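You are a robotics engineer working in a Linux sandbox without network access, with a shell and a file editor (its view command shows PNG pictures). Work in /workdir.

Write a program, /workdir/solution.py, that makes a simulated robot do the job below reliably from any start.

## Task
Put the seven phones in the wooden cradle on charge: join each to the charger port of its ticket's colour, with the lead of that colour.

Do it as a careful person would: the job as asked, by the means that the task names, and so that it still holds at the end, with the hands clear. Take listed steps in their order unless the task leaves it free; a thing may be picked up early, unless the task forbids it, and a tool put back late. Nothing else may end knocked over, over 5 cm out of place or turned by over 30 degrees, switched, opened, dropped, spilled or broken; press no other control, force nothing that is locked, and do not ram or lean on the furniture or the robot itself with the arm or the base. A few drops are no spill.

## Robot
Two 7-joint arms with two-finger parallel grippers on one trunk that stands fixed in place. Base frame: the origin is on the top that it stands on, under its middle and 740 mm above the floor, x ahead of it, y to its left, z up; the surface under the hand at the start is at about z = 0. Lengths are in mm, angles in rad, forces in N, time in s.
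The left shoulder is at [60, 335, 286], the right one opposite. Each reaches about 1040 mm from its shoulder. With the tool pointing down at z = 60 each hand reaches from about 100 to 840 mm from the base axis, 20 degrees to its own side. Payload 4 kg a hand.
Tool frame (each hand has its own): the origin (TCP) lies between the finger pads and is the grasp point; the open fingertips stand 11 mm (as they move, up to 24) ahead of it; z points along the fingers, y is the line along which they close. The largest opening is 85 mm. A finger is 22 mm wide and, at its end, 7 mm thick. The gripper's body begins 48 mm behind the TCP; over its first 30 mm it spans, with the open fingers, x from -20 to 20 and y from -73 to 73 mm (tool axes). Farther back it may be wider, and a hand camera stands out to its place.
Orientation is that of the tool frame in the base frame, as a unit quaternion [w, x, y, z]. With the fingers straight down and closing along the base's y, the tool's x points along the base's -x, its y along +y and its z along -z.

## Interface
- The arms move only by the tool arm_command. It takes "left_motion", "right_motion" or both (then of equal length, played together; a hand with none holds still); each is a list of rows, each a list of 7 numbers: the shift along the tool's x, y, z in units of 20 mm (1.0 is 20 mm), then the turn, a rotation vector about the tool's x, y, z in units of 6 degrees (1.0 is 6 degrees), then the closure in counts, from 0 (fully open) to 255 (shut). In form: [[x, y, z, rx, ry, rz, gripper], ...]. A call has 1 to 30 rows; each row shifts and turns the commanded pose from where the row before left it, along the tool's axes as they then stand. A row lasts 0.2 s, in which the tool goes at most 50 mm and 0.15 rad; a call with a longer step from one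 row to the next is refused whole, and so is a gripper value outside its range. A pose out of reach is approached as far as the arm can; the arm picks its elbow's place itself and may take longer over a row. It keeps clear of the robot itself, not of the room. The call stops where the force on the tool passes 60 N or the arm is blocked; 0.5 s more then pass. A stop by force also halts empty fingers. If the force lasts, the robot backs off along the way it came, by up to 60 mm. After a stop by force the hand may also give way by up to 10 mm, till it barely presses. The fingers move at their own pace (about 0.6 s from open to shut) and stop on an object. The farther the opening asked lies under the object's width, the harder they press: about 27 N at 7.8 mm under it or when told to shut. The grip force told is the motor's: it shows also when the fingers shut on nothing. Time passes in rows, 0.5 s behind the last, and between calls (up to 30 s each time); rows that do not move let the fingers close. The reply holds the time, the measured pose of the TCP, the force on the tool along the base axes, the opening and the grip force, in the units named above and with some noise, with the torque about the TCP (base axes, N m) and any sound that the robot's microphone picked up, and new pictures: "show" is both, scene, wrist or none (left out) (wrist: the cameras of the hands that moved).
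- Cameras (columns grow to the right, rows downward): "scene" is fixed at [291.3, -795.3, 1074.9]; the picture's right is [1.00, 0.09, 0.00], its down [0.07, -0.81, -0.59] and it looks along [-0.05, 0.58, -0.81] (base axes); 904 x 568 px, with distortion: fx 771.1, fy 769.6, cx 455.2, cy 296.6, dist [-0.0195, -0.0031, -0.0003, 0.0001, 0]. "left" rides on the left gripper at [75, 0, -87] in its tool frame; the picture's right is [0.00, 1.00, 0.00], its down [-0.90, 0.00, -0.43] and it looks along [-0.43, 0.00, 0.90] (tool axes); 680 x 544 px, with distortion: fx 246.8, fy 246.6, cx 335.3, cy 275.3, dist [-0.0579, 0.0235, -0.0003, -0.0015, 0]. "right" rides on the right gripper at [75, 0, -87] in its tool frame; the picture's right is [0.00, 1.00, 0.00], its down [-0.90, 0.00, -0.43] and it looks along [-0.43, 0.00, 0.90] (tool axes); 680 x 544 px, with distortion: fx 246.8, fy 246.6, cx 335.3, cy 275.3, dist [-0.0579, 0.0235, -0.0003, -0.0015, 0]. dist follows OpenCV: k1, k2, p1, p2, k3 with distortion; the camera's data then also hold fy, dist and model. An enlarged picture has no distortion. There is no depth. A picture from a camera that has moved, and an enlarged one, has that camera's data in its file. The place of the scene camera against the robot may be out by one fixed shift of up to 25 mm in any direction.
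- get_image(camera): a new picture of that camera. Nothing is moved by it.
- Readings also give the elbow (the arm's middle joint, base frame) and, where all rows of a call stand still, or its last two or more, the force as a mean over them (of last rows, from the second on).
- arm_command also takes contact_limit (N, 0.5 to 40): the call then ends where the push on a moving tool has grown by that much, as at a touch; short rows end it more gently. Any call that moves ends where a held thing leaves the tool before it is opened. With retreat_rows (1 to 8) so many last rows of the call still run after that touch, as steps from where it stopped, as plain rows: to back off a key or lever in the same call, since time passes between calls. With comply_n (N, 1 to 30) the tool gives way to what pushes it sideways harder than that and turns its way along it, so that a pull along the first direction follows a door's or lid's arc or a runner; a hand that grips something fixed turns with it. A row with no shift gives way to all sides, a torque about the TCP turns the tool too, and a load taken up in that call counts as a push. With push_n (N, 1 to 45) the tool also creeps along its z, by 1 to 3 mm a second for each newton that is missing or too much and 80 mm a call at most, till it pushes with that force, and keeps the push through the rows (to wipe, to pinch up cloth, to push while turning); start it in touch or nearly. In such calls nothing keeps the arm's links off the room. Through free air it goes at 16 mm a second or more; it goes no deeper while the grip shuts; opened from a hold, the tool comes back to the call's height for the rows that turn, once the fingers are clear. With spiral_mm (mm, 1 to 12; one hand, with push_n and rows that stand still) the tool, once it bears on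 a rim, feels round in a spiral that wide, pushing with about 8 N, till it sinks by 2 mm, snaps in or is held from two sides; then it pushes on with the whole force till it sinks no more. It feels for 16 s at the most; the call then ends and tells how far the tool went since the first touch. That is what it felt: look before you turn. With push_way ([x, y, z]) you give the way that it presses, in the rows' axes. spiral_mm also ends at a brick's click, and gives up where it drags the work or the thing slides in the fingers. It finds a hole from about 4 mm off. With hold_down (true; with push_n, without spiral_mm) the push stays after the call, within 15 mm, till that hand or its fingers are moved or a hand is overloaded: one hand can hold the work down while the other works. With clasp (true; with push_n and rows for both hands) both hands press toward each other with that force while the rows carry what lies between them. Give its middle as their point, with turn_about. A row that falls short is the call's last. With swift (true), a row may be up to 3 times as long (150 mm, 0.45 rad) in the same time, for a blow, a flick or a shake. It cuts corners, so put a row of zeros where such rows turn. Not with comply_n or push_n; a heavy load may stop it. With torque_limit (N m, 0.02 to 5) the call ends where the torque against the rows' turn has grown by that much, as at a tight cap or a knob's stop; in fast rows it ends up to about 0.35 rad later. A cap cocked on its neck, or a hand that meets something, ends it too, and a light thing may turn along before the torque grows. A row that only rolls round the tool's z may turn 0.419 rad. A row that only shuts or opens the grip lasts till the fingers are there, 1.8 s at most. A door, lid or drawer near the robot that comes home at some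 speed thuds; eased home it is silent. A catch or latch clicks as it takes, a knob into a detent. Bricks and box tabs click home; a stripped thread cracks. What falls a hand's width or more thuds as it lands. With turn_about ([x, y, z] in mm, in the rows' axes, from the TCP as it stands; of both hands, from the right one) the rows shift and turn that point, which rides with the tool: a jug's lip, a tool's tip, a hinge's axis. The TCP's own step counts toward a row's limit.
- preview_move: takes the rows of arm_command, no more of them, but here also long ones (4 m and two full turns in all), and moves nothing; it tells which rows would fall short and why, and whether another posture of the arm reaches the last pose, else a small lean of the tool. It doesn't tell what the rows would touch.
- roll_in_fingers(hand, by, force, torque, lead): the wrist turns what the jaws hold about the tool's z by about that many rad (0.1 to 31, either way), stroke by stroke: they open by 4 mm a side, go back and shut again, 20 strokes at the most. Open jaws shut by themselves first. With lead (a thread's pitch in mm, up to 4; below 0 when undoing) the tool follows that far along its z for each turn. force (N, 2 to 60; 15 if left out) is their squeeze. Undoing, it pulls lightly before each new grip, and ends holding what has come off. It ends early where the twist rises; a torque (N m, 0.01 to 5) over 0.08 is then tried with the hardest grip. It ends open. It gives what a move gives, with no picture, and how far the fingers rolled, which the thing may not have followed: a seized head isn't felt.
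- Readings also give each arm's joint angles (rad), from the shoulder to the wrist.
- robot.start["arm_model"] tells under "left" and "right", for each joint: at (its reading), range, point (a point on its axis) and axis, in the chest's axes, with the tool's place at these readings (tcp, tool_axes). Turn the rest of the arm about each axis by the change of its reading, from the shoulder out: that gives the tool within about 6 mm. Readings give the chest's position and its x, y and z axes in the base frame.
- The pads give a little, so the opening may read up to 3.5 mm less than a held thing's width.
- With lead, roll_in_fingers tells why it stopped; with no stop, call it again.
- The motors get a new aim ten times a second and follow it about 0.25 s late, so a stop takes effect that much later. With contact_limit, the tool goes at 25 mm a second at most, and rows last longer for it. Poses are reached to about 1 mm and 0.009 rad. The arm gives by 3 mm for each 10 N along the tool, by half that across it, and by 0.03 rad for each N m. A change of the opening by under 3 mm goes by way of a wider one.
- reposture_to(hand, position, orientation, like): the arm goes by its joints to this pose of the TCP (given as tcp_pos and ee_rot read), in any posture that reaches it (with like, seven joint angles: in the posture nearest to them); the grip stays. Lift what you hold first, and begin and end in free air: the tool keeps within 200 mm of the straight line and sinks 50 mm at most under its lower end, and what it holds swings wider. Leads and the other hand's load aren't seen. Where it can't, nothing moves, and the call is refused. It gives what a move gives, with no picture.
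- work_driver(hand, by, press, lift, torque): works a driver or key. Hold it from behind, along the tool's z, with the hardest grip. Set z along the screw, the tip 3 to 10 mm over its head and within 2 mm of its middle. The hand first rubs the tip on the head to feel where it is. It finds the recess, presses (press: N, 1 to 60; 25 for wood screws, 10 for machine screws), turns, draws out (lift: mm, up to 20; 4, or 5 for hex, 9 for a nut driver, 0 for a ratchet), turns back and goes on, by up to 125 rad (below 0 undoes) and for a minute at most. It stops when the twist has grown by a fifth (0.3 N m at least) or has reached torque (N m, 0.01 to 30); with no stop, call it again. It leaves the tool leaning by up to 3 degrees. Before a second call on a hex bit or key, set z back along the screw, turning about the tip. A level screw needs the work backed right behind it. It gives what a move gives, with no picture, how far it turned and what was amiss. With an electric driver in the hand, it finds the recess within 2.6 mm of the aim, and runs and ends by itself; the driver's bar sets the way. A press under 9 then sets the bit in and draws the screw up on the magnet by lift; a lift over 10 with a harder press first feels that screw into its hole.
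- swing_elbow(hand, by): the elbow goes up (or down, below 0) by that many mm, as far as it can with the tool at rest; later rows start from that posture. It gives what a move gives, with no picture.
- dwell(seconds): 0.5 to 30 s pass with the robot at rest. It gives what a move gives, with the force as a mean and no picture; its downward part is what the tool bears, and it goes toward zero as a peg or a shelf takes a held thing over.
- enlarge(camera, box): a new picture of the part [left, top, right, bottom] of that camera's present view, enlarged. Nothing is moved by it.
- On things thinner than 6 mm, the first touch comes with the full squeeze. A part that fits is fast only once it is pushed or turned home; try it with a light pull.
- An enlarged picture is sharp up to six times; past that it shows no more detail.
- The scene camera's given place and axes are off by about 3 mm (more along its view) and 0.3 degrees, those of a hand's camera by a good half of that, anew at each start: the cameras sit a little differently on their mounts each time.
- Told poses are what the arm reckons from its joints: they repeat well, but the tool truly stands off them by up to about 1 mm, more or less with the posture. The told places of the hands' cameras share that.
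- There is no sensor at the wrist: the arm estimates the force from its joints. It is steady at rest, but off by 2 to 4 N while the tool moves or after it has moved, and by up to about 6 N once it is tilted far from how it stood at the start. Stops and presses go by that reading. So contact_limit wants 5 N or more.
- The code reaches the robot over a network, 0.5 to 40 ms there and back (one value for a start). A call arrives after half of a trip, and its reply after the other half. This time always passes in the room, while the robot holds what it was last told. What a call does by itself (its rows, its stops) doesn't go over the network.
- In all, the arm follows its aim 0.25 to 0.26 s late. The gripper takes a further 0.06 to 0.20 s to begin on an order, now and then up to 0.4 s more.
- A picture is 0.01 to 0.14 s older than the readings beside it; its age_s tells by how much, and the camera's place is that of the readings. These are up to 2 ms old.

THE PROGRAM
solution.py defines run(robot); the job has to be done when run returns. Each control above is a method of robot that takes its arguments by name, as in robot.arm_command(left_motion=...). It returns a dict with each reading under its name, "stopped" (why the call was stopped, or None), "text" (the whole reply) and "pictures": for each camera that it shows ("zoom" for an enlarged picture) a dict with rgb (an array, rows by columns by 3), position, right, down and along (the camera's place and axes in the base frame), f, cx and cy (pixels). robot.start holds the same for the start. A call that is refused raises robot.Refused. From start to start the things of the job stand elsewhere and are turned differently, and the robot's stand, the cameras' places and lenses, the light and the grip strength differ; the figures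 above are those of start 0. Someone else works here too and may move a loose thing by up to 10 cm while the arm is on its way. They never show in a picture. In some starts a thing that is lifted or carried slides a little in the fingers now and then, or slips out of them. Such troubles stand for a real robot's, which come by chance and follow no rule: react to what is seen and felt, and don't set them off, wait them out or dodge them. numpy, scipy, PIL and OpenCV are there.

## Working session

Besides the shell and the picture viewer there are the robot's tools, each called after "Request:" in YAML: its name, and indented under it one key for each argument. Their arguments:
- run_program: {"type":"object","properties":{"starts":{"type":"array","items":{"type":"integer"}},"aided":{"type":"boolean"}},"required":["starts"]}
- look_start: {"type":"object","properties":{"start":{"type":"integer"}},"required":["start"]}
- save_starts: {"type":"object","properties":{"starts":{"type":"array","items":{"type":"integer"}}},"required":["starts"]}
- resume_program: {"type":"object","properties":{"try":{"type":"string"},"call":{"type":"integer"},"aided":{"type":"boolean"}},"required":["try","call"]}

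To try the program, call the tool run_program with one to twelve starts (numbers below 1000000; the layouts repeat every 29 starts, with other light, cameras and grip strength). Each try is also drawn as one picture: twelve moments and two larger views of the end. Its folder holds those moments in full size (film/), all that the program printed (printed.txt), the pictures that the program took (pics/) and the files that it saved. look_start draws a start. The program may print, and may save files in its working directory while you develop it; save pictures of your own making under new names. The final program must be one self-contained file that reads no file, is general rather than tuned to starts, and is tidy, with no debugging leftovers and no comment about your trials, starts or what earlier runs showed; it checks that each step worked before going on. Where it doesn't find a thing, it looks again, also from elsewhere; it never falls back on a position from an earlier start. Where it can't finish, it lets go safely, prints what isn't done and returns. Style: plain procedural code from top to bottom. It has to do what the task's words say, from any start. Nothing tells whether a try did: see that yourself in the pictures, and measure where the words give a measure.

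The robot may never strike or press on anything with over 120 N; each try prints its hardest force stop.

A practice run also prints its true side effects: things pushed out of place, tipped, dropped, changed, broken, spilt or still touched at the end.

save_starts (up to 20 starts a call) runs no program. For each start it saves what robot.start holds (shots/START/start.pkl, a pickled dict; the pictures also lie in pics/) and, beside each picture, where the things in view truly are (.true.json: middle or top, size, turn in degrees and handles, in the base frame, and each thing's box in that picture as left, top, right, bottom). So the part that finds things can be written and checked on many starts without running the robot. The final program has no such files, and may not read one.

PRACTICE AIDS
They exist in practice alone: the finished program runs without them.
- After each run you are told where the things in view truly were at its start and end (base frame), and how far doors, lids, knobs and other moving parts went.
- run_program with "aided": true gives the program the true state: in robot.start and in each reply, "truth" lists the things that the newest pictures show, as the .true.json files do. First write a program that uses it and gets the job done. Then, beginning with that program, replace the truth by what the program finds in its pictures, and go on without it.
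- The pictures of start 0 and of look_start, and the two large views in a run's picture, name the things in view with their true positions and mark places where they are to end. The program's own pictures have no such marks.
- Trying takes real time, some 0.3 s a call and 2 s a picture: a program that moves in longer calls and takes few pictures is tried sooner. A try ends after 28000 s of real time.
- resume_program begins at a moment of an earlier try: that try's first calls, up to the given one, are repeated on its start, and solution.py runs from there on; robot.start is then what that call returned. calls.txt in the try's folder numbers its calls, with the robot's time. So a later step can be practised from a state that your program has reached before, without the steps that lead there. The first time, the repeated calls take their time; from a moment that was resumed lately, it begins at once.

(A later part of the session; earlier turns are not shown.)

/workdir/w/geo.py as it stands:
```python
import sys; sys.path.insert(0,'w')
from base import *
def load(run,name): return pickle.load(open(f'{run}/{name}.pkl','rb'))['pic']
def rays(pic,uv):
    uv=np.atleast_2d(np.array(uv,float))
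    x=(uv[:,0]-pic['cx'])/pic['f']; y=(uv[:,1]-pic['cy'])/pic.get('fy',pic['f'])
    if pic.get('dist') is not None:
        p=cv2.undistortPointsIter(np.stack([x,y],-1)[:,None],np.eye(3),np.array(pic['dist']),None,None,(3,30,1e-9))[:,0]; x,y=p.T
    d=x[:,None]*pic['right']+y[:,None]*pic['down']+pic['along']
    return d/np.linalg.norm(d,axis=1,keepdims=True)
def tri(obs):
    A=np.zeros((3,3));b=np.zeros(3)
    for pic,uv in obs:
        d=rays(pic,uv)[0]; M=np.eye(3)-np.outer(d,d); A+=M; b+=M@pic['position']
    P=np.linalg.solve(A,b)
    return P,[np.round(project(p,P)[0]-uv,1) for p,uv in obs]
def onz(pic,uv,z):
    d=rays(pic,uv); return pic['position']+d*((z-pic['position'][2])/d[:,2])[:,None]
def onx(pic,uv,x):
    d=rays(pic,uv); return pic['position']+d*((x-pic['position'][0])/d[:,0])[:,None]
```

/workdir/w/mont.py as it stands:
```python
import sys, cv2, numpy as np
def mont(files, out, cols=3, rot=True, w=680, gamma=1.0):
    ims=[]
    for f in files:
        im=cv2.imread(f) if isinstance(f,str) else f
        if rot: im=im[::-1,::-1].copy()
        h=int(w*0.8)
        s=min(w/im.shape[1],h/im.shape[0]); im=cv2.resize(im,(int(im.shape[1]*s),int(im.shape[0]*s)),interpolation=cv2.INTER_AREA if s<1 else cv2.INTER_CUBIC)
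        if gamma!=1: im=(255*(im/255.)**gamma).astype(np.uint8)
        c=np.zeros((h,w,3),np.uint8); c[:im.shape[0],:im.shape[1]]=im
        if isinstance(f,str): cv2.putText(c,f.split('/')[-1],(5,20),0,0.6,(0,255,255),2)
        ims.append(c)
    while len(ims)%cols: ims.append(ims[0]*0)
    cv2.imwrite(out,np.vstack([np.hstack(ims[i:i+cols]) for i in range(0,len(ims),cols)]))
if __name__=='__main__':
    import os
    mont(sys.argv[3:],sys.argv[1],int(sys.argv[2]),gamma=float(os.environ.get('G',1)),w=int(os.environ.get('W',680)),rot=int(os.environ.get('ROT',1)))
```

```bash
cd /workdir; python w/lg.py 019; cat w/lib.py
```

```text
start58 25:Pre 53:Pbl 80:Ppu 107:Sye 138:Fye !146 no plug of yellow lead was found that can be gripped! 146:Fye !170 no plug of yellow lead was found that can be gripped! 170:Fye !188 no plug of yellow lead was found that can be gripped! 188:Fye !206 no plug of yellow lead was found that can be gripped! 212:UNPLUGye {216 pop} 216:LAYle 233:Sye 260:Fye 287:Sbl 315:Fbl 330:Fbl 351:Fbl 374:Fbl 401:UNPLUGbl {405 pop} 405:LAYle 423:Sbl 451:Fbl 466:Fbl 494:Fbl 515:Fbl !531 grip on blue lead missed! 538:UNPLUGbl {542 pop} 542:LAYle 560:Sbl 588:Fbl 603:Fbl 625:Fbl 655:Swh 683:Fwh 711:Pgr 739:Sre 768:Fre 797:Spu 825:Fpu 858:Sor 875:LAYri 893:Sor 921:For 955:Sgr 984:Fgr !1035 Not done: [('blue', 'narrow')]! #1035 t1672  END real 2418.11 cpu 85.41

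start59 #22 t44  END real 48.65 cpu 3.47

start62 25:Pbl 53:Pre 80:Sye 107:Fye 134:Ppu 161:Sbl !168 stopped in row 5 (left hand): force on tool passed its limit at 60 N (! 175:Sbl 203:Fbl 230:Swh NOFIT 268:LAYri 286:Swh 314:Fwh 329:Fwh 365:Pgr 392:Sre 421:Fre 450:Spu 478:Fpu 507:Sor 535:For 563:Sgr 591:Fgr !598 no plug of green lead was found that can be gripped! 598:Fgr 627:Fgr 650:Fgr 680:UNPLUGgr {685 pop} 685:LAYri {687 pop} 703:Sgr !714 grip on green lead missed! 722:Sgr 733:LAYri 751:Sgr 762:LAYri 780:Sgr !792 grip on green lead missed! 800:Sgr !811 grip on green lead missed! 819:Sgr !826 no plug of green lead was found that can be gripped! 833:Sgr 844:LAYri 862:Sgr 873:LAYri 891:Sgr 902:LAYri 920:Sgr 937:LAYri !976 Not done: [('green', 'wide'), ('green', 'narrow')]! #976 t1642  END real 2406.59 cpu 76.14

start63 25:Pre 52:Pbl 80:Sye 90:LAYle 107:Sye 134:Fye 161:Ppu 188:Sbl 216:Fbl 243:Swh 271:Fwh 299:Pgr 327:Sre 356:Fre 385:Spu 413:Fpu 442:Sor 470:For 486:For 509:For 532:For 562:UNPLUGor {568 pop} 568:LAYri 586:Sor 597:LAYri 615:Sor 627:LAYri 645:Sor 657:LAYri 675:Sor 687:LAYri 705:Sor 717:LAYri 735:Sor 748:LAYri 766:Sor 777:LAYri 795:Sor 807:LAYri 825:Sor 836:LAYri 854:Sor 866:LAYri 885:Por 914:Sgr 944:Fgr !993 Not done: [('orange', 'wide'), ('orange', 'narrow')]! #993 t1727  END real 2443.47 cpu 74.42

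start65 #26 t32  END real 40.13 cpu 3.45

start71 #26 t44  END real 45.68 cpu 3.44

start78 25:Pre 53:Pbl 80:Ppu 107:Sye 134:Fye 161:Sbl 189:Fbl 216:Swh 244:Fwh 272:Pgr 300:Sre 329:Fre 358:Spu 386:Fpu 415:Sor 436:LAYri 454:Sor 466:LAYri 484:Sor 495:LAYri 513:Sor 524:LAYri 542:Sor 553:LAYri 571:Sor 582:LAYri 600:Sor 611:LAYri 629:Sor 640:LAYri 658:Sor 669:LAYri 687:Sor 698:LAYri 716:Sor 727:LAYri 745:Sor 756:LAYri 774:Sor 785:LAYri 803:Sor 815:LAYri 833:Sor 844:LAYri 862:Sor 873:LAYri 892:Por 921:Sgr 951:Fgr !1000 Not done: [('orange', 'wide'), ('orange', 'narrow')]! #1000 t1800  END real 2528.15 cpu 77.71

start96 25:Pre 53:Pbl 81:Sye 91:LAYle {96 leant} {97 leant} 108:Sye 135:Fye 162:Ppu 189:Pwh !189 there is no room to put white lead aside! 195:Pwh !195 there is no room to put white lead aside! 201:Pwh !201 there is no room to put white lead aside! 207:Sbl 235:Fbl 262:Swh 290:Fwh 318:Pgr 346:Sre 375:Fre 404:Spu 414:LAYle 431:Spu !438 stopped in row 4 (left hand): force on tool passed its limit at 60 N (! 445:Spu 455:LAYle 472:Spu 482:LAYle 499:Spu 509:LAYle 526:Spu 536:LAYle 553:Spu !565 no plug of purple lead was found that can be gripped! 571:Spu 587:LAYle 604:Spu 614:LAYle 631:Spu !637 no plug of purple lead was found that can be gripped! 643:Spu !649 no plug of purple lead was found that can be gripped! #649 t1112  END real 1867.64 cpu 54.13

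import glob,sys,pickle,json,os
sys.path.insert(0,'/workdir/w')
for _f in sorted(glob.glob('/workdir/src/*.py')): exec(compile(open(_f).read(),_f,'exec'))
from mont import mont
import geo
np.set_printoptions(precision=2,suppress=True,linewidth=170)
def loadall(run,name): return pickle.load(open(f'{run}/{name}.pkl','rb'))
PAL=np.array([[0,0,0],[0,0,255],[0,140,255],[0,255,255],[0,220,0],[255,60,0],[220,0,160],[255,255,255],[60,70,50]],np.uint8)
def labimg(p): return PAL[p['labels']]
_cal={}
def calpic(run,name,h):
    if (run,h) not in _cal:
        d=loadall(run,'fin_'+h); pic=d['pic']; st=d['state']; add_colours(pic,np.ones(3))
        err,share=fit_fingers(pic,np.array(st[h+'_tcp_pos']),geo.quat_R(st[h+'_ee_rot']),st[h+'_grip_width'])
        b=bench_colour(pic['rgb']); _cal[run,h]=err,BENCH_RGB/BENCH_RGB[1]*b[1]/b
    err,bal=_cal[run,h]
    d=loadall(run,name); p=d['pic']; p['position']=p['position']-geo.quat_R(d['state'][h+'_ee_rot'])@err; add_colours(p,bal)
    return p
def truth_plugs(start):
    out={}
    for f in glob.glob(f'/workdir/shots/{start%29}/pics/*.true.json'):
        for t in json.load(open(f))['things']:
            if t['name'].endswith('plug'):
                c,k,_=t['name'].split(); out[c,k]=t
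    return out
def draw_plug(im,pic,p,col=(255,0,255)):
    pts,n=body_outline(BODY[p.kind])(pic,p.centre,p.axes)
    for u,v in project(pic,p.centre+pts@p.axes.T): cv2.circle(im,(int(round(u*4)),int(round(v*4))),3,col,-1,cv2.LINE_AA,2)
def bgr(p): return p['rgb'][...,::-1].copy()
def records(run,name=None):
    out=[]
    with open(f'/workdir/runs/{run}/rec.pkl','rb') as f:
        while True:
            try: r=pickle.load(f)
            except Exception: break
            if name is None or r[0]==name: out.append(r)
    return out
_pm={}
def picfile(run,n):
    if run not in _pm:
        calls=[int(l.split()[0]) for l in open(f'/workdir/runs/{run}/calls.txt') if 'enlarge' in l or 'get_image' in l]
        fs=sorted([f for f in glob.glob(f'/workdir/runs/{run}/pics/*.png') if not os.path.basename(f).startswith('000_')],key=lambda f:int(os.path.basename(f).split('_')[0]))
        if len(calls)!=len(fs): print('picmap mismatch',len(calls),len(fs))
        _pm[run]=dict(zip(calls[len(calls)-len(fs):],fs))
    return _pm[run][n]
def full(run,p):
    p=dict(p); p['rgb']=cv2.imread(picfile(run,p['n']))[...,::-1].copy()
    add_colours(p,p['balance']); return p
def dots(im,px,col=(255,0,255),r=1):
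    for u,v in np.reshape(px,(-1,2)): cv2.circle(im,(int(round(u*4)),int(round(v*4))),4*r,col,-1,cv2.LINE_AA,2)
    return im
def label(im,t):
    im=im[::-1,::-1].copy(); cv2.putText(im,str(t),(5,30),0,0.9,(0,255,255),2); return im[::-1,::-1].copy()
if os.path.exists('/workdir/w/m.png'): os.remove('/workdir/w/m.png')
def rawpic(run,n,bal=None):
    f=picfile(run,n); j=json.load(open(f[:-4]+'.json')); p={k:(np.array(v) if isinstance(v,list) else v) for k,v in j.items()}
    p['rgb']=cv2.imread(f)[...,::-1].copy(); b=bench_colour(p['rgb'])
    add_colours(p,BENCH_RGB/BENCH_RGB[1]*b[1]/b if bal is None else bal); return p
```

```bash
cd /workdir; ls runs/019_start63 runs/019_start63/film; python w/lg.py 019_start63 435 600
```

```text
runs/019_start63:
calls.txt
film
film.png
log.txt
pics
printed.txt
rec.pkl
solution.py

runs/019_start63/film:
00_0s.png
01_51s.png
02_120s.png
03_188s.png
04_285s.png
05_432s.png
06_641s.png
07_774s.png
08_956s.png
09_1179s.png
10_1529s.png
11_1727s.png
#435 >connect orange
#442 >start_lead orange
#442 guesses_on = (<orange wide [338.1 -336.0 3.] ypr[-24. -0. 0.] s1.00>, <orange narrow [320.1 -372.0 3.] ypr[-30. -0. 0.] s1.00>, <orange narrow [326.1 -432.0 3.] ypr[-180. -0. 0.] s0.83>, <orange narrow [419.1 -432.0 3.] ypr[0
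#449 seen = (<orange wide [339.1 -336.4 4.6] ypr[-25.7 1. 2.4] s0.77>, <orange narrow [321.6 -372.4 4.2] ypr[-26. 0. -0.9] s0.68>)
#449 plan_grip = <[333.7 -333.8 24.7] ypr[25.7 -0. 0.] o23.3 held=<orange wide w16.0 rTrue [-6. -0. 20.7] ypr[0. -0. 0.]> room=2.5 s6.90>
#451 move right [333.8 -334.4 24.6] F [-1.3 0.3 -0.2] w 23.20
#452 picked w 16.00
#462 way_past_cables = [0. 0. 0.]
#464 held <orange wide w16.0 rTrue [-6.2 -0.3 20.7] ypr[0. -0. 0.] s0.47> pic464
#464 port = ([350.5 -169.8 26.], 0.85)
#466 move right [333.8 -169.6 46.8] F [-12.1 2.6 2.9] w 16.0 heard: snap
#470 plug_in = True
#470 >finish_lead orange narrow
#476 seen = (<orange narrow [290.6 -271.8 3.6] ypr[-30.5 -0.3 0.8] s0.74>)
#476 plan_grip = <[290.0 -271.5 25.6] ypr[30.5 -5.7 0.] o19.5 held=<orange narrow w12.5 rFalse [-2.8 -0. 22.5] ypr[-0. 5.7 0.]> room=2.5 s3.20>
#478 move right [290.4 -271.1 25.8] F [-0.5 1.2 2.1] w 19.6 STOP limit
#480 picked w 12.40
#484 move right [296.3 -290.7 27.5] F [0.4 0.3 0.6] w 12.4 STOP limit
#486 >finish_lead orange narrow
#493 guesses_on = (<orange narrow [300.1 -292.0 3.] ypr[-30. -0. 0.] s1.00>, <orange wide [337.1 -167.0 3.] ypr[0. -0. 0.] s0.81>, <orange narrow [326.1 -430.0 3.] ypr[-180. -0. 0.] s0.86>, <orange narrow [418.1 -432.0 3.] ypr[0. 
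#500 seen = (<orange narrow [299.8 -292.6 3.4] ypr[-31.3 0.6 -1.2] s0.87>)
#500 plan_grip = <[299.3 -292.3 25.6] ypr[31.3 -5.7 0.] o19.6 held=<orange narrow w12.5 rFalse [-2.8 0. 22.5] ypr[0. 5.7 -0.]> room=2.5 s3.20>
#502 move right [300.3 -292.4 26.6] F [-0.4 0.5 0.4] w 20.00
#503 picked w 12.40
#507 move right [296.7 -290.5 26.7] F [-0.7 -0.1 2.8] w 12.40
#509 >finish_lead orange narrow
#516 guesses_on = (<orange narrow [298.1 -291.0 3.] ypr[-30. -0. 0.] s1.00>, <orange wide [338.1 -167.0 3.] ypr[0. -0. 0.] s0.82>, <orange narrow [326.1 -432.0 3.] ypr[-180. -0. 0.] s0.85>, <orange narrow [419.1 -432.0 3.] ypr[0. 
#523 seen = (<orange narrow [299.1 -292.3 3.6] ypr[-31.5 -1.8 1.9] s0.74>)
#523 plan_grip = <[298.5 -292.0 25.6] ypr[31.5 -5.7 0.] o19.6 held=<orange narrow w12.5 rFalse [-2.8 -0. 22.5] ypr[0. 5.7 -0.]> room=2.5 s3.20>
#525 move right [298.4 -292. 26.2] F [-0.5 -0.5 0.1] w 19.60
#526 picked w 12.40
#530 move right [295.9 -291.2 27.] F [-0.9 0. 0.9] w 12.40
#532 >finish_lead orange narrow
#539 guesses_on = (<orange narrow [298.1 -292.0 3.] ypr[-30. -0. 0.] s1.00>, <orange wide [338.1 -167.0 3.] ypr[0. -0. 0.] s0.83>, <orange narrow [329.1 -432.0 3.] ypr[-180. -0. 0.] s0.84>)
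#546 seen = (<orange narrow [298.7 -293.5 3.3] ypr[-31.9 1.8 -1.] s0.82>)
#546 plan_grip = <[298.2 -293.2 25.6] ypr[31.9 -5.7 0.] o19.6 held=<orange narrow w12.5 rFalse [-2.8 -0. 22.5] ypr[-0. 5.7 0.]> room=2.5 s3.20>
#548 move right [298.2 -293.6 25.8] F [-0.8 -1.2 0.5] w 20.00
#549 picked w 12.40
#553 move right [295.7 -290.9 26.6] F [-0.9 -0.1 1.] w 12.40
#562 free_strip = 239.02
#562 >unplug orange wide
#563 ELBOW arm_command rel 491 [29.1 421.1 696.] [306.3 331.3 262.8] j7 1.54
#564 ELBOW swing_elbow rel 457 [24.7 386.9 701.1] [307.7 330.5 262.8] j7 1.6 ()
#566 move right [335.9 -170.8 46.] F [-0.9 -0.1 0.8] w 24.40
#567 picked w 16.00
#568 move right [310.5 -171. 45.8] F [0.1 0.6 -1.3] w 16.0 heard: pop
#568 unplug = right
#568 >lay_out right 239.02
#577 move right [277. -281.2 27.1] F [-0.8 0.8 1.7] w 16.00
#586 >start_lead orange
#586 guesses_on = (<orange wide [278.1 -282.0 3.] ypr[0. -0. 0.] s1.00>, <orange narrow [240.1 -235.0 3.] ypr[60. -0. 0.] s0.99>, <orange narrow [325.1 -432.0 3.] ypr[-180. -0. 0.] s0.82>, <orange narrow [420.1 -432.0 3.] ypr[0. -
#593 seen = (<orange wide [277.9 -282.2 5.0] ypr[-0.6 -4.6 1.4] s0.73>, <orange narrow [238.0 -238.8 3.5] ypr[58.6 -0.6 0.5] s0.41>)
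#593 plan_grip = <[274.3 -282.1 25.6] ypr[0.6 -5.7 0.] o23.1 held=<orange wide w16.0 rFalse [-5.7 -0. 21.2] ypr[-0. 5.7 0.]> room=2.5 s4.90>
#595 move right [274.3 -282. 25.3] F [-0.4 -0.1 2.] w 23.60
#596 picked w 16.00
#597 free_strip = 239.02
#597 >lay_out right 239.02
```

```bash
cd /workdir; grep -h "seat_gap" runs/019_start*/log.txt | sed 's/  */ /g' | awk '{print $4,$5,$7,$8}' | column -c 200; grep -h "picked w" runs/019_start*/log.txt | awk '{print $NF}' | sort -n | uniq -c | column -c 200
```

```text
bash: column: command not found
bash: column: command not found
```

```bash
cd /workdir; for d in runs/019_start{58,62,63,78}; do grep -h "seat_gap" $d/log.txt | sed 's/  */ /g' | awk '{printf "%s %s %s %s | ", $4,$5,$7,$8}'; echo; done; grep -h "picked w" runs/019_start*/log.txt | awk '{print $NF}' | sort -n | uniq -c | tr '\n' ';'
```

```text
yellow narrow 0.93)  | yellow wide 0.60)  | blue wide 0.80)  | red narrow 0.94)  | white wide 0.64)  | white narrow 0.77)  | red wide 0.88)  | purple wide 0.64)  | green narrow 0.59)  | orange wide 0.79)  | purple narrow 0.36)  | green wide 0.62)  | orange narrow 0.40)  | 
blue narrow 0.97)  | yellow wide 0.61)  | yellow narrow 0.80)  | blue wide 0.71)  | red narrow 0.81)  | white wide 0.66)  | red wide 0.61)  | white narrow 0.93)  | purple wide 0.30)  | orange wide 0.73)  | purple narrow 0.00)  | orange narrow 0.88)  | 
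blue narrow 0.94)  | yellow narrow 0.89)  | yellow wide 0.78)  | blue wide 0.65)  | red narrow 0.94)  | white wide 0.96)  | white narrow 0.92)  | red wide 0.92)  | purple wide 0.79)  | green narrow 0.85)  | purple narrow 0.80)  | green wide 0.77)  | 
blue narrow 0.91)  | yellow wide 0.60)  | yellow narrow 0.78)  | blue wide 0.57)  | red narrow 0.70)  | white wide 0.62)  | red wide 0.57)  | white narrow 0.91)  | purple wide 0.62)  | green narrow 0.96)  | green wide 0.71)  | purple narrow 0.89)  | 
      3 2.40;      3 2.50;      3 2.80;      3 2.90;      1 3.20;      1 4.40;      2 5.00;      4 12.20;      8 12.30;     28 12.40;      8 12.70;      8 15.80;     52 16.00;     26 16.10;
```

View /workdir/runs/019_start63/film/11_1727s.png

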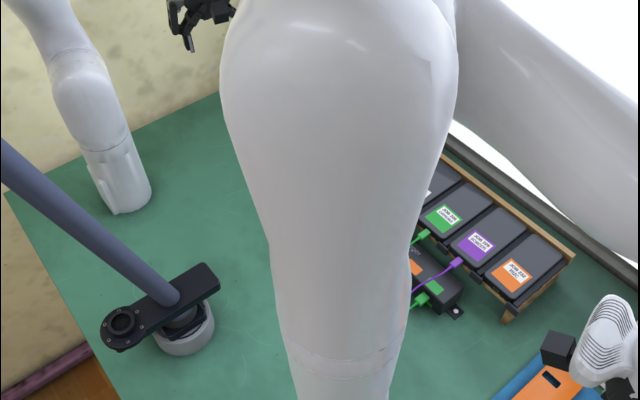

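```bash
cd /workdir; for d in runs/019_start{58,62,63,78}; do grep -h "seat_gap" $d/log.txt | sed 's/  */ /g' | awk '{printf "%s %s %s %s | ", substr($4,1,2),substr($5,1,1),$6,$7}'; echo; done; grep -n " scene" runs/019_start78/log.txt; python w/v.py 2 019s78:415,950,980,1000
```

```text
ye n (-2.41, 0.93) | ye w (-0.13, 0.60) | bl w (0.32, 0.80) | re n (-1.91, 0.94) | wh w (0.83, 0.64) | wh n (-3.13, 0.77) | re w (-0.75, 0.88) | pu w (-0.68, 0.64) | gr n (-3.58, 0.59) | or w (0.05, 0.79) | pu n (-2.01, 0.36) | gr w (1.38, 0.62) | or n (-0.09, 0.40) | 
bl n (-0.26, 0.97) | ye w (-0.92, 0.61) | ye n (-0.26, 0.80) | bl w (-0.93, 0.71) | re n (-0.76, 0.81) | wh w (-0.52, 0.66) | re w (-2.10, 0.61) | wh n (-0.73, 0.93) | pu w (1.50, 0.30) | or w (-1.38, 0.73) | pu n (-1.20, 0.00) | or n (0.07, 0.88) | 
bl n (-0.31, 0.94) | ye n (-0.31, 0.89) | ye w (-0.61, 0.78) | bl w (-0.85, 0.65) | re n (-0.16, 0.94) | wh w (-0.05, 0.96) | wh n (0.43, 0.92) | re w (0.94, 0.92) | pu w (-0.12, 0.79) | gr n (-0.04, 0.85) | pu n (0.07, 0.80) | gr w (0.19, 0.77) | 
bl n (0.87, 0.91) | ye w (-0.39, 0.60) | ye n (0.53, 0.78) | bl w (-0.61, 0.57) | re n (0.34, 0.70) | wh w (-0.54, 0.62) | re w (-0.63, 0.57) | wh n (0.68, 0.91) | pu w (-0.80, 0.62) | gr n (1.01, 0.96) | gr w (-0.38, 0.71) | pu n (-0.10, 0.89) | 
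69:#155 t268  scene
99:#210 t357  scene
129:#265 t444  scene
170:#351 t594  scene
200:#408 t686  scene
415:#885 t1615  scene
460:#973 t1767  scene
```

View /workdir/w/m.png

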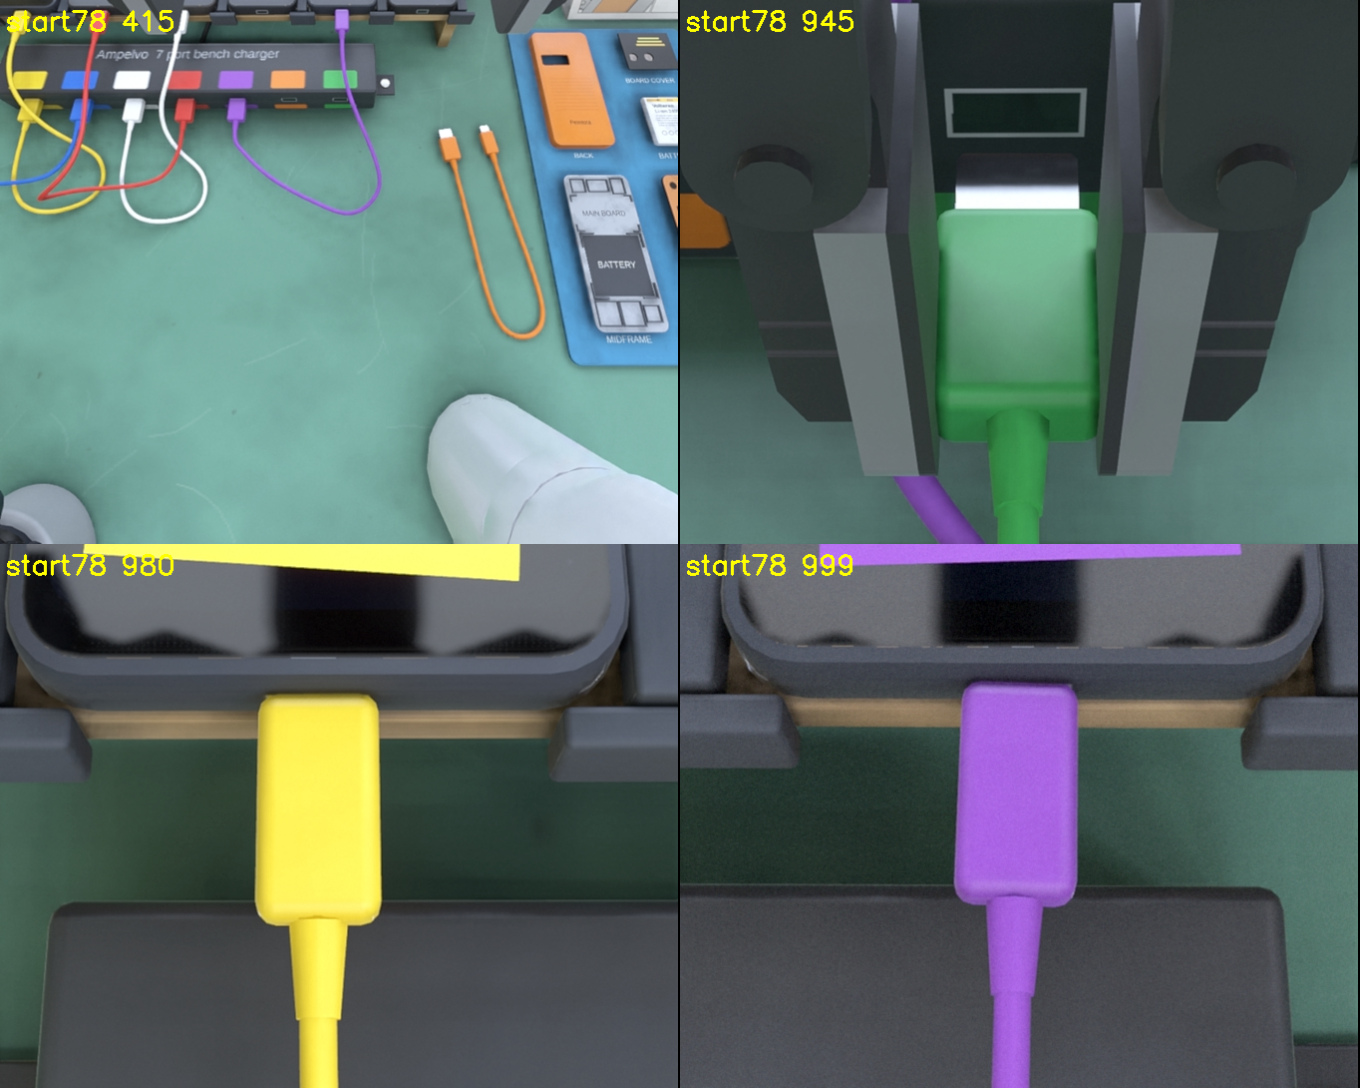

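```bash
cd /workdir; for s in 58 62 63 78 96; do echo == $s; grep -h "ELBOW" runs/019_start$s/log.txt | grep -v LOW | sed 's/  */ /g; s/arm_command/a/; s/ELBOW//; s/ t[0-9]* / /; s/\(\.[0-9]\)[0-9]*/\1/g' | head -24 | cut -c1-110; done
```

```text
== 58
#121  a rel 512 [147. 492. 665.] [312.2 232.7 294.3] j7 2.7 
#122  swing_elbow rel 451 [ 87. 430.9 693.9] [312.2 232.2 294.9] j7 2.9 ()
#123  a rel 503 [127. 483. 672.] [311.2 231.9 410. ] j7 2.7 
#124  swing_elbow rel 460 [ 76. 439.9 692. ] [311.5 231.9 409.8] j7 2.9 ()
== 62
== 63
#563  a rel 491 [ 29.1 421.1 696. ] [306.3 331.3 262.8] j7 1.5 
#564  swing_elbow rel 457 [ 24.7 386.9 701.1] [307.7 330.5 262.8] j7 1.6 ()
#616  a rel 500 [ 38. 430. 694.] [308.1 328.9 259.6] j7 1.5 
#617  swing_elbow rel 475 [ 32.1 405. 699.1] [308.2 328.9 259.6] j7 1.5 ()
#646  a rel 503 [ 41.9 432.9 694.1] [312.6 330.1 260.3] j7 1.5 
#647  swing_elbow rel 473 [ 35.9 402.9 700. ] [312.6 330. 260.3] j7 1.6 ()
#676  a rel 512 [ 42.1 442. 691. ] [311.8 329.3 261.9] j7 1.4 
#677  swing_elbow rel 493 [ 36. 423.1 696. ] [311.8 329. 262. ] j7 1.5 ()
#706  a rel 540 [ 53. 469.8 683.1] [311.9 329.1 261.6] j7 1.3 
#707  swing_elbow rel 481 [ 37. 411.1 697.9] [312. 329. 261.4] j7 1.5 ()
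#736  a rel 523 [ 49.1 453.1 688. ] [313. 329. 261.] j7 1.4 
#737  swing_elbow rel 442 [ 31. 372.1 704.1] [313.2 328.8 260.9] j7 1.7 ()
#796  a rel 489 [ 31. 418.9 696. ] [308.2 330.5 262.3] j7 1.5 
#797  swing_elbow rel 448 [ 26. 377.9 702. ] [309.4 330.2 261.9] j7 1.6 ()
#855  a rel 485 [ 33.1 415.1 697.1] [309.6 328.9 260.6] j7 1.5 
#856  swing_elbow rel 457 [ 28. 387.1 702. ] [309.7 328.8 260.6] j7 1.6 ()
#899  a rel 518 [ 33.1 448.1 688.9] [297.6 280.3 409.3] j7 1.0 
#900  swing_elbow rel 496 [ 19.1 426. 693.9] [297.4 280.2 409.4] j7 1.1 ()
#928  a rel 489 [ 17. 419.1 695.1] [300.1 280.6 409.1] j7 1.1 
#929  swing_elbow rel 440 [ -2. 369.9 700.2] [300.5 280.5 409. ] j7 1.3 ()
== 78
#804  a rel 524 [ 42.8 453.1 687.9] [307.1 330. 259.1] j7 1.4 
#805  swing_elbow rel 445 [ 25.9 374. 703.1] [308.2 330.1 260.1] j7 1.7 ()
#906  a rel 544 [ 55. 473. 681.1] [302.6 279.3 408.8] j7 0.9 
#907  swing_elbow rel 479 [ 15. 408. 697.] [302.8 278.9 408.8] j7 1.1 ()
#935  a rel 483 [ 16.9 412. 695.7] [300.2 279.2 410.2] j7 1.1 
#936  swing_elbow rel 483 [ 16.9 412. 695.7] [300.5 279.3 410.2] j7 1.1 ()
== 96
```

```bash
cd /workdir; python w/lg.py 019_start62 134 178; python w/lg.py 019_start96 404 446
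```

```text
#134 lead_in_the_way = purple
#134 >put_aside purple
#134 free_strip = 65.95
#134 guesses_on = (<purple wide [295.2 1.7 3.] ypr[0. -0. 0.] s1.00>, <purple narrow [295.2 -38.2 3.] ypr[0. -0. 0.] s1.00>)
#140 seen = (<purple wide [294.4 0.7 4.1] ypr[0.5 -2.7 0.8] s0.48>, <purple narrow [294.2 -39.5 4.2] ypr[-0.1 0. -3.1] s0.46>)
#140 plan_grip = <[291.4 0.6 24.7] ypr[-0.5 -0. 0.] o23.1 held=<purple wide w16.0 rTrue [-3. -0. 20.7] ypr[0. -0. 0.]> room=2.5 s7.20>
#142 move left [291.8 1. 25.1] F [0.2 0.2 1.5] w 23.20
#143 picked w 16.00
#153 move left [386. 457.1 26.2] F [1. 0.1 1.1] w 16.00
#161 >start_lead blue
#161 guesses_on = (<blue wide [580.2 446.7 3.] ypr[84. -0. 0.] s0.99>, <blue narrow [614.2 454.7 3.] ypr[102. -0. 0.] s1.00>)
#167 seen = (<blue narrow [616.1 455.5 2.4] ypr[101.3 -1.2 -4.1] s0.70>, <blue wide [580.7 445.2 3.8] ypr[87.4 -1.1 0.5] s0.65>)
#167 plan_grip = <[622.5 422.6 24.2] ypr[-100.8 -0. 0.] o10.6 held=<blue narrow w3.6 rFalse [-33.5 0. 21.2] ypr[0. -0. 0.]> room=2.5 s1.86>
#168 move left [621. 422.2 120.4] F [-0.2 0.5 1.2] w 10.8 STOP the force on the tool passed its limit at 60 N (the readings are from after the stop)
#168 PRINT Setback: STOP the force on the tool passed its limit at 60 N (the readings are from after the stop); the commanded pose is now the measured one
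#175 >start_lead blue
#175 guesses_on = (<blue wide [579.2 443.7 3.] ypr[84. -0. 0.] s1.00>, <blue narrow [614.2 453.7 3.] ypr[102. -0. 0.] s1.00>)
#404 >start_lead purple
#404 guesses_on = (<purple narrow [354.4 459.6 3.] ypr[96. -0. 0.] s0.93>)
#410 seen = (<purple narrow [356.4 460.9 8.6] ypr[95. 3. 68.4] s0.35>)
#410 plan_grip = <[358.7 428.6 28.6] ypr[-92.9 -0. 0.] o10.6 held=<purple narrow w3.6 rFalse [-32.3 0. 20.0] ypr[0. -0. 0.]> room=2.5 s1.88>
#412 move left [359.2 428.1 28.7] F [-0.7 0.8 -0.4] w 10.10
#413 picked w 5.00
#414 free_strip = 239.33
#414 >lay_out left 239.33
#423 move left [619.9 425.7 28.4] F [-0.4 0.9 3.3] w 5.00
#431 >start_lead purple
#431 guesses_on = (<purple wide [623.4 451.6 3.] ypr[84. -0. 0.] s0.82>)
#437 seen = (<purple narrow [615.7 457.7 26.3] ypr[95.5 -5.1 9.6] s0.37>)
#437 plan_grip = <[620.8 403.2 53.6] ypr[-98.6 -0. 0.] o7.6 held=<purple narrow w3.6 rFalse [-54.5 -0. 27.2] ypr[0. -0. 0.]> room=-3.6 s-4.75>
#438 move left [621.2 403.9 125.9] F [0.1 1.5 0.7] w 7.2 STOP the force on the tool passed its limit at 60 N (the readings are from after the stop)
#438 PRINT Setback: STOP the force on the tool passed its limit at 60 N (the readings are from after the stop); the commanded pose is now the measured one
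#445 >start_lead purple
#445 guesses_on = (<purple wide [623.4 452.6 3.] ypr[84. -0. 0.] s0.79>)
```

```bash
cd /workdir; grep -h "find_ports" runs/019_start62/log.txt | head -2; grep -h "port = " runs/019_start62/log.txt | head -3;  grep -E "^ *(15[4-9]|16[0-9]) " runs/019_start62/calls.txt | cut -c1-150; python w/v.py 3 019s62:157,163,165,167 019s96:400,427,433,435,437
```

```text
#18 t22  find_ports  = {14}
154 265.1 s arm_command
155 266.8 s arm_command
156 268.5 s arm_command
157 268.5 s enlarge
158 272.1 s arm_command
159 272.1 s enlarge
160 274.6 s arm_command
161 274.7 s enlarge
162 279.1 s arm_command
163 279.2 s enlarge
164 280.7 s arm_command
165 280.7 s enlarge
166 281.8 s arm_command
167 281.9 s enlarge
168 284.4 s arm_command
169 285.1 s arm_command
```

View /workdir/w/m.png

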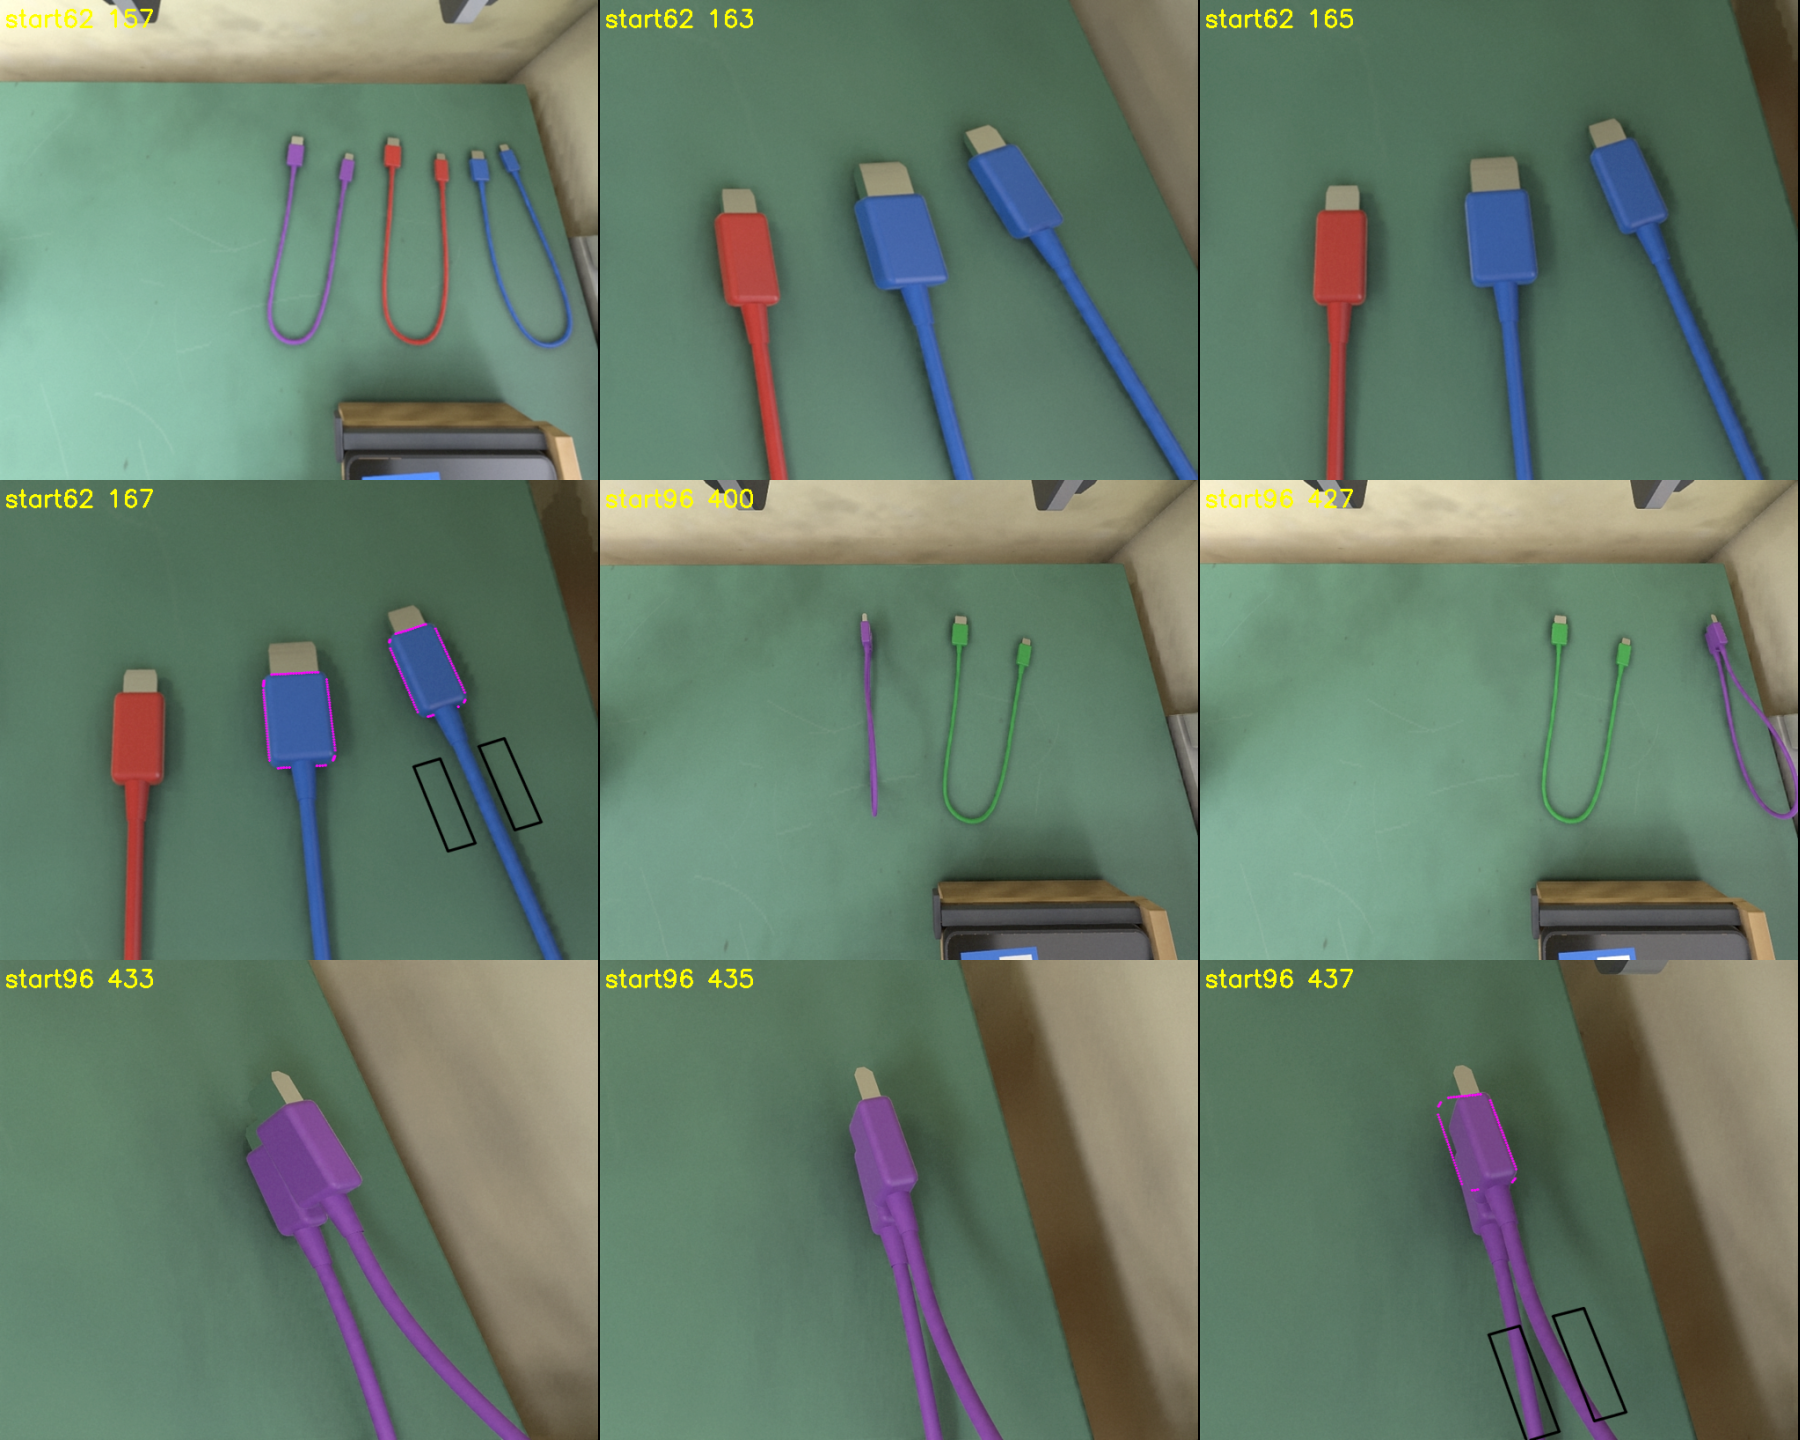

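```bash
cd /workdir; python w/lg.py 019_start96 25 190 | grep -v "guesses_on\|held <\|port = \|way_past"; python w/v.py 3 019s96:25,31,59,87,107,114,162,168,189
```

```text
#25 lead_in_the_way = red
#25 >put_aside red
#25 free_strip = 239.33
#31 seen = (<red narrow [312.6 107.4 3.6] ypr[-1.4 0.9 0.5] s0.78>, <red wide [309.6 143.9 4.5] ypr[3.4 0.2 -1.5] s0.74>)
#31 plan_grip = <[306.6 143.7 24.7] ypr[-3.4 -0. 0.] o23.2 held=<red wide w16.0 rTrue [-3. 0. 20.7] ypr[0. -0. 0.]> room=2.5 s7.20>
#33 move left [307.2 143.3 24.7] F [-0.4 0.9 0.6] w 24.10
#34 picked w 15.80
#45 move left [561.7 457.4 25.5] F [0.4 1.1 -0.2] w 15.80
#53 lead_in_the_way = blue
#53 >put_aside blue
#53 free_strip = 135.33
#59 seen = (<blue wide [314.8 73.5 4.4] ypr[-1.7 -0.6 -1.9] s0.74>, <blue narrow [313.7 33.5 3.0] ypr[-1.6 1.4 -1.8] s0.71>)
#59 plan_grip = <[311.8 73.6 24.7] ypr[1.7 -0. 0.] o23.2 held=<blue wide w16.0 rTrue [-3. -0. 20.7] ypr[0. -0. 0.]> room=2.5 s7.20>
#61 move left [312.1 73.4 24.6] F [1.1 0.6 1.2] w 23.80
#62 picked w 15.80
#73 move left [459. 457.7 26.] F [0.7 1.2 1.7] w 15.80
#81 >start_lead yellow
#87 seen = (<yellow wide [238.9 226.6 4.6] ypr[20. 0.1 -1.8] s0.64>, <yellow narrow [246.9 191.1 3.3] ypr[21.9 -4.1 -1.] s0.60>)
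#87 plan_grip = <[240.6 227.2 26.4] ypr[-20. -11.5 0.] o23.2 held=<yellow wide w16.0 rFalse [-2.7 -0. 22.3] ypr[-0. 11.5 0.]> room=2.5 s5.20>
#89 move left [241.5 227.6 27.] F [-0.7 1.7 1.4] w 23.80
#90 picked w 15.80
#91 free_strip = 33.33
#91 >lay_out left 33.33
#96 move left [357.7 487.7 280.7] F [-1.5 1.1 1.2] w 15.8 the left forearm leant on something, up to 19 N
#97 move left [355.8 489.8 233.9] F [0.3 0.4 2.] w 15.8 the left forearm leant on something, up to 28 N
#100 move left [356.7 458.8 29.9] F [0.5 1.5 3.4] w 15.8 STOP limit
#108 >start_lead yellow
#114 seen = (<yellow narrow [405.7 441.5 3.6] ypr[79.9 -1. -1.2] s0.59>, <yellow wide [355.5 461.1 4.1] ypr[82.2 -1.5 2.3] s0.57>)
#114 plan_grip = <[354.6 455.1 24.7] ypr[-82.2 -0. 0.] o23.3 held=<yellow wide w16.0 rTrue [-6. -0. 20.7] ypr[0. -0. 0.]> room=1.8 s6.23>
#116 move left [354.8 455.4 24.5] F [0.4 0.9 0.7] w 23.00
#117 picked w 15.80
#131 move left [333.2 130.8 46.5] F [-11.7 -0.2 1.] w 15.8 heard: snap
#135 plug_in = True
#135 >finish_lead yellow narrow
#141 seen = (<yellow narrow [287.0 46.2 3.5] ypr[-26.3 -0.6 0.1] s0.76>)
#141 plan_grip = <[284.3 47.6 24.7] ypr[26.3 -0. 0.] o19.5 held=<yellow narrow w12.5 rTrue [-3. -0. 21.7] ypr[0. -0. 0.]> room=2.5 s5.20>
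#143 move left [284.3 47.8 24.8] F [0.8 1. -0.1] w 19.10
#144 picked w 12.20
#151 move left [405.6 132.3 94.1] F [-9.1 2.7 1.8] w 12.2 heard: snap
#155 plug_in = True
#156 >connect blue
#162 lead_in_the_way = purple
#162 >put_aside purple
#162 free_strip = 33.33
#168 seen = (<purple narrow [332.0 -107.6 3.1] ypr[6. 3.1 1.6] s0.65>, <purple wide [328.8 -67.7 4.1] ypr[5.4 3.5 1.9] s0.61>, <purple narrow [362.6 -69.5 46.9] ypr[86.8 -10.2 -33.2] s0.40>)
#168 plan_grip = <[291.9 -70.4 24.2] ypr[0.9 -0. 0.] o10.6 held=<purple wide w3.6 rFalse [-36.9 0. 20.2] ypr[0. -0. 0.]> room=2.5 s3.83>
#170 move left [291.3 -70.3 24.7] F [-1.9 1.8 5.1] w 10.40
#171 picked w 2.90
#181 move left [357.2 423.7 30.8] F [0.1 1.6 3.] w 2.9 STOP limit
#189 lead_in_the_way = white
#189 >put_aside white
#189 PRINT Setback: there is no room to put the white lead aside
```

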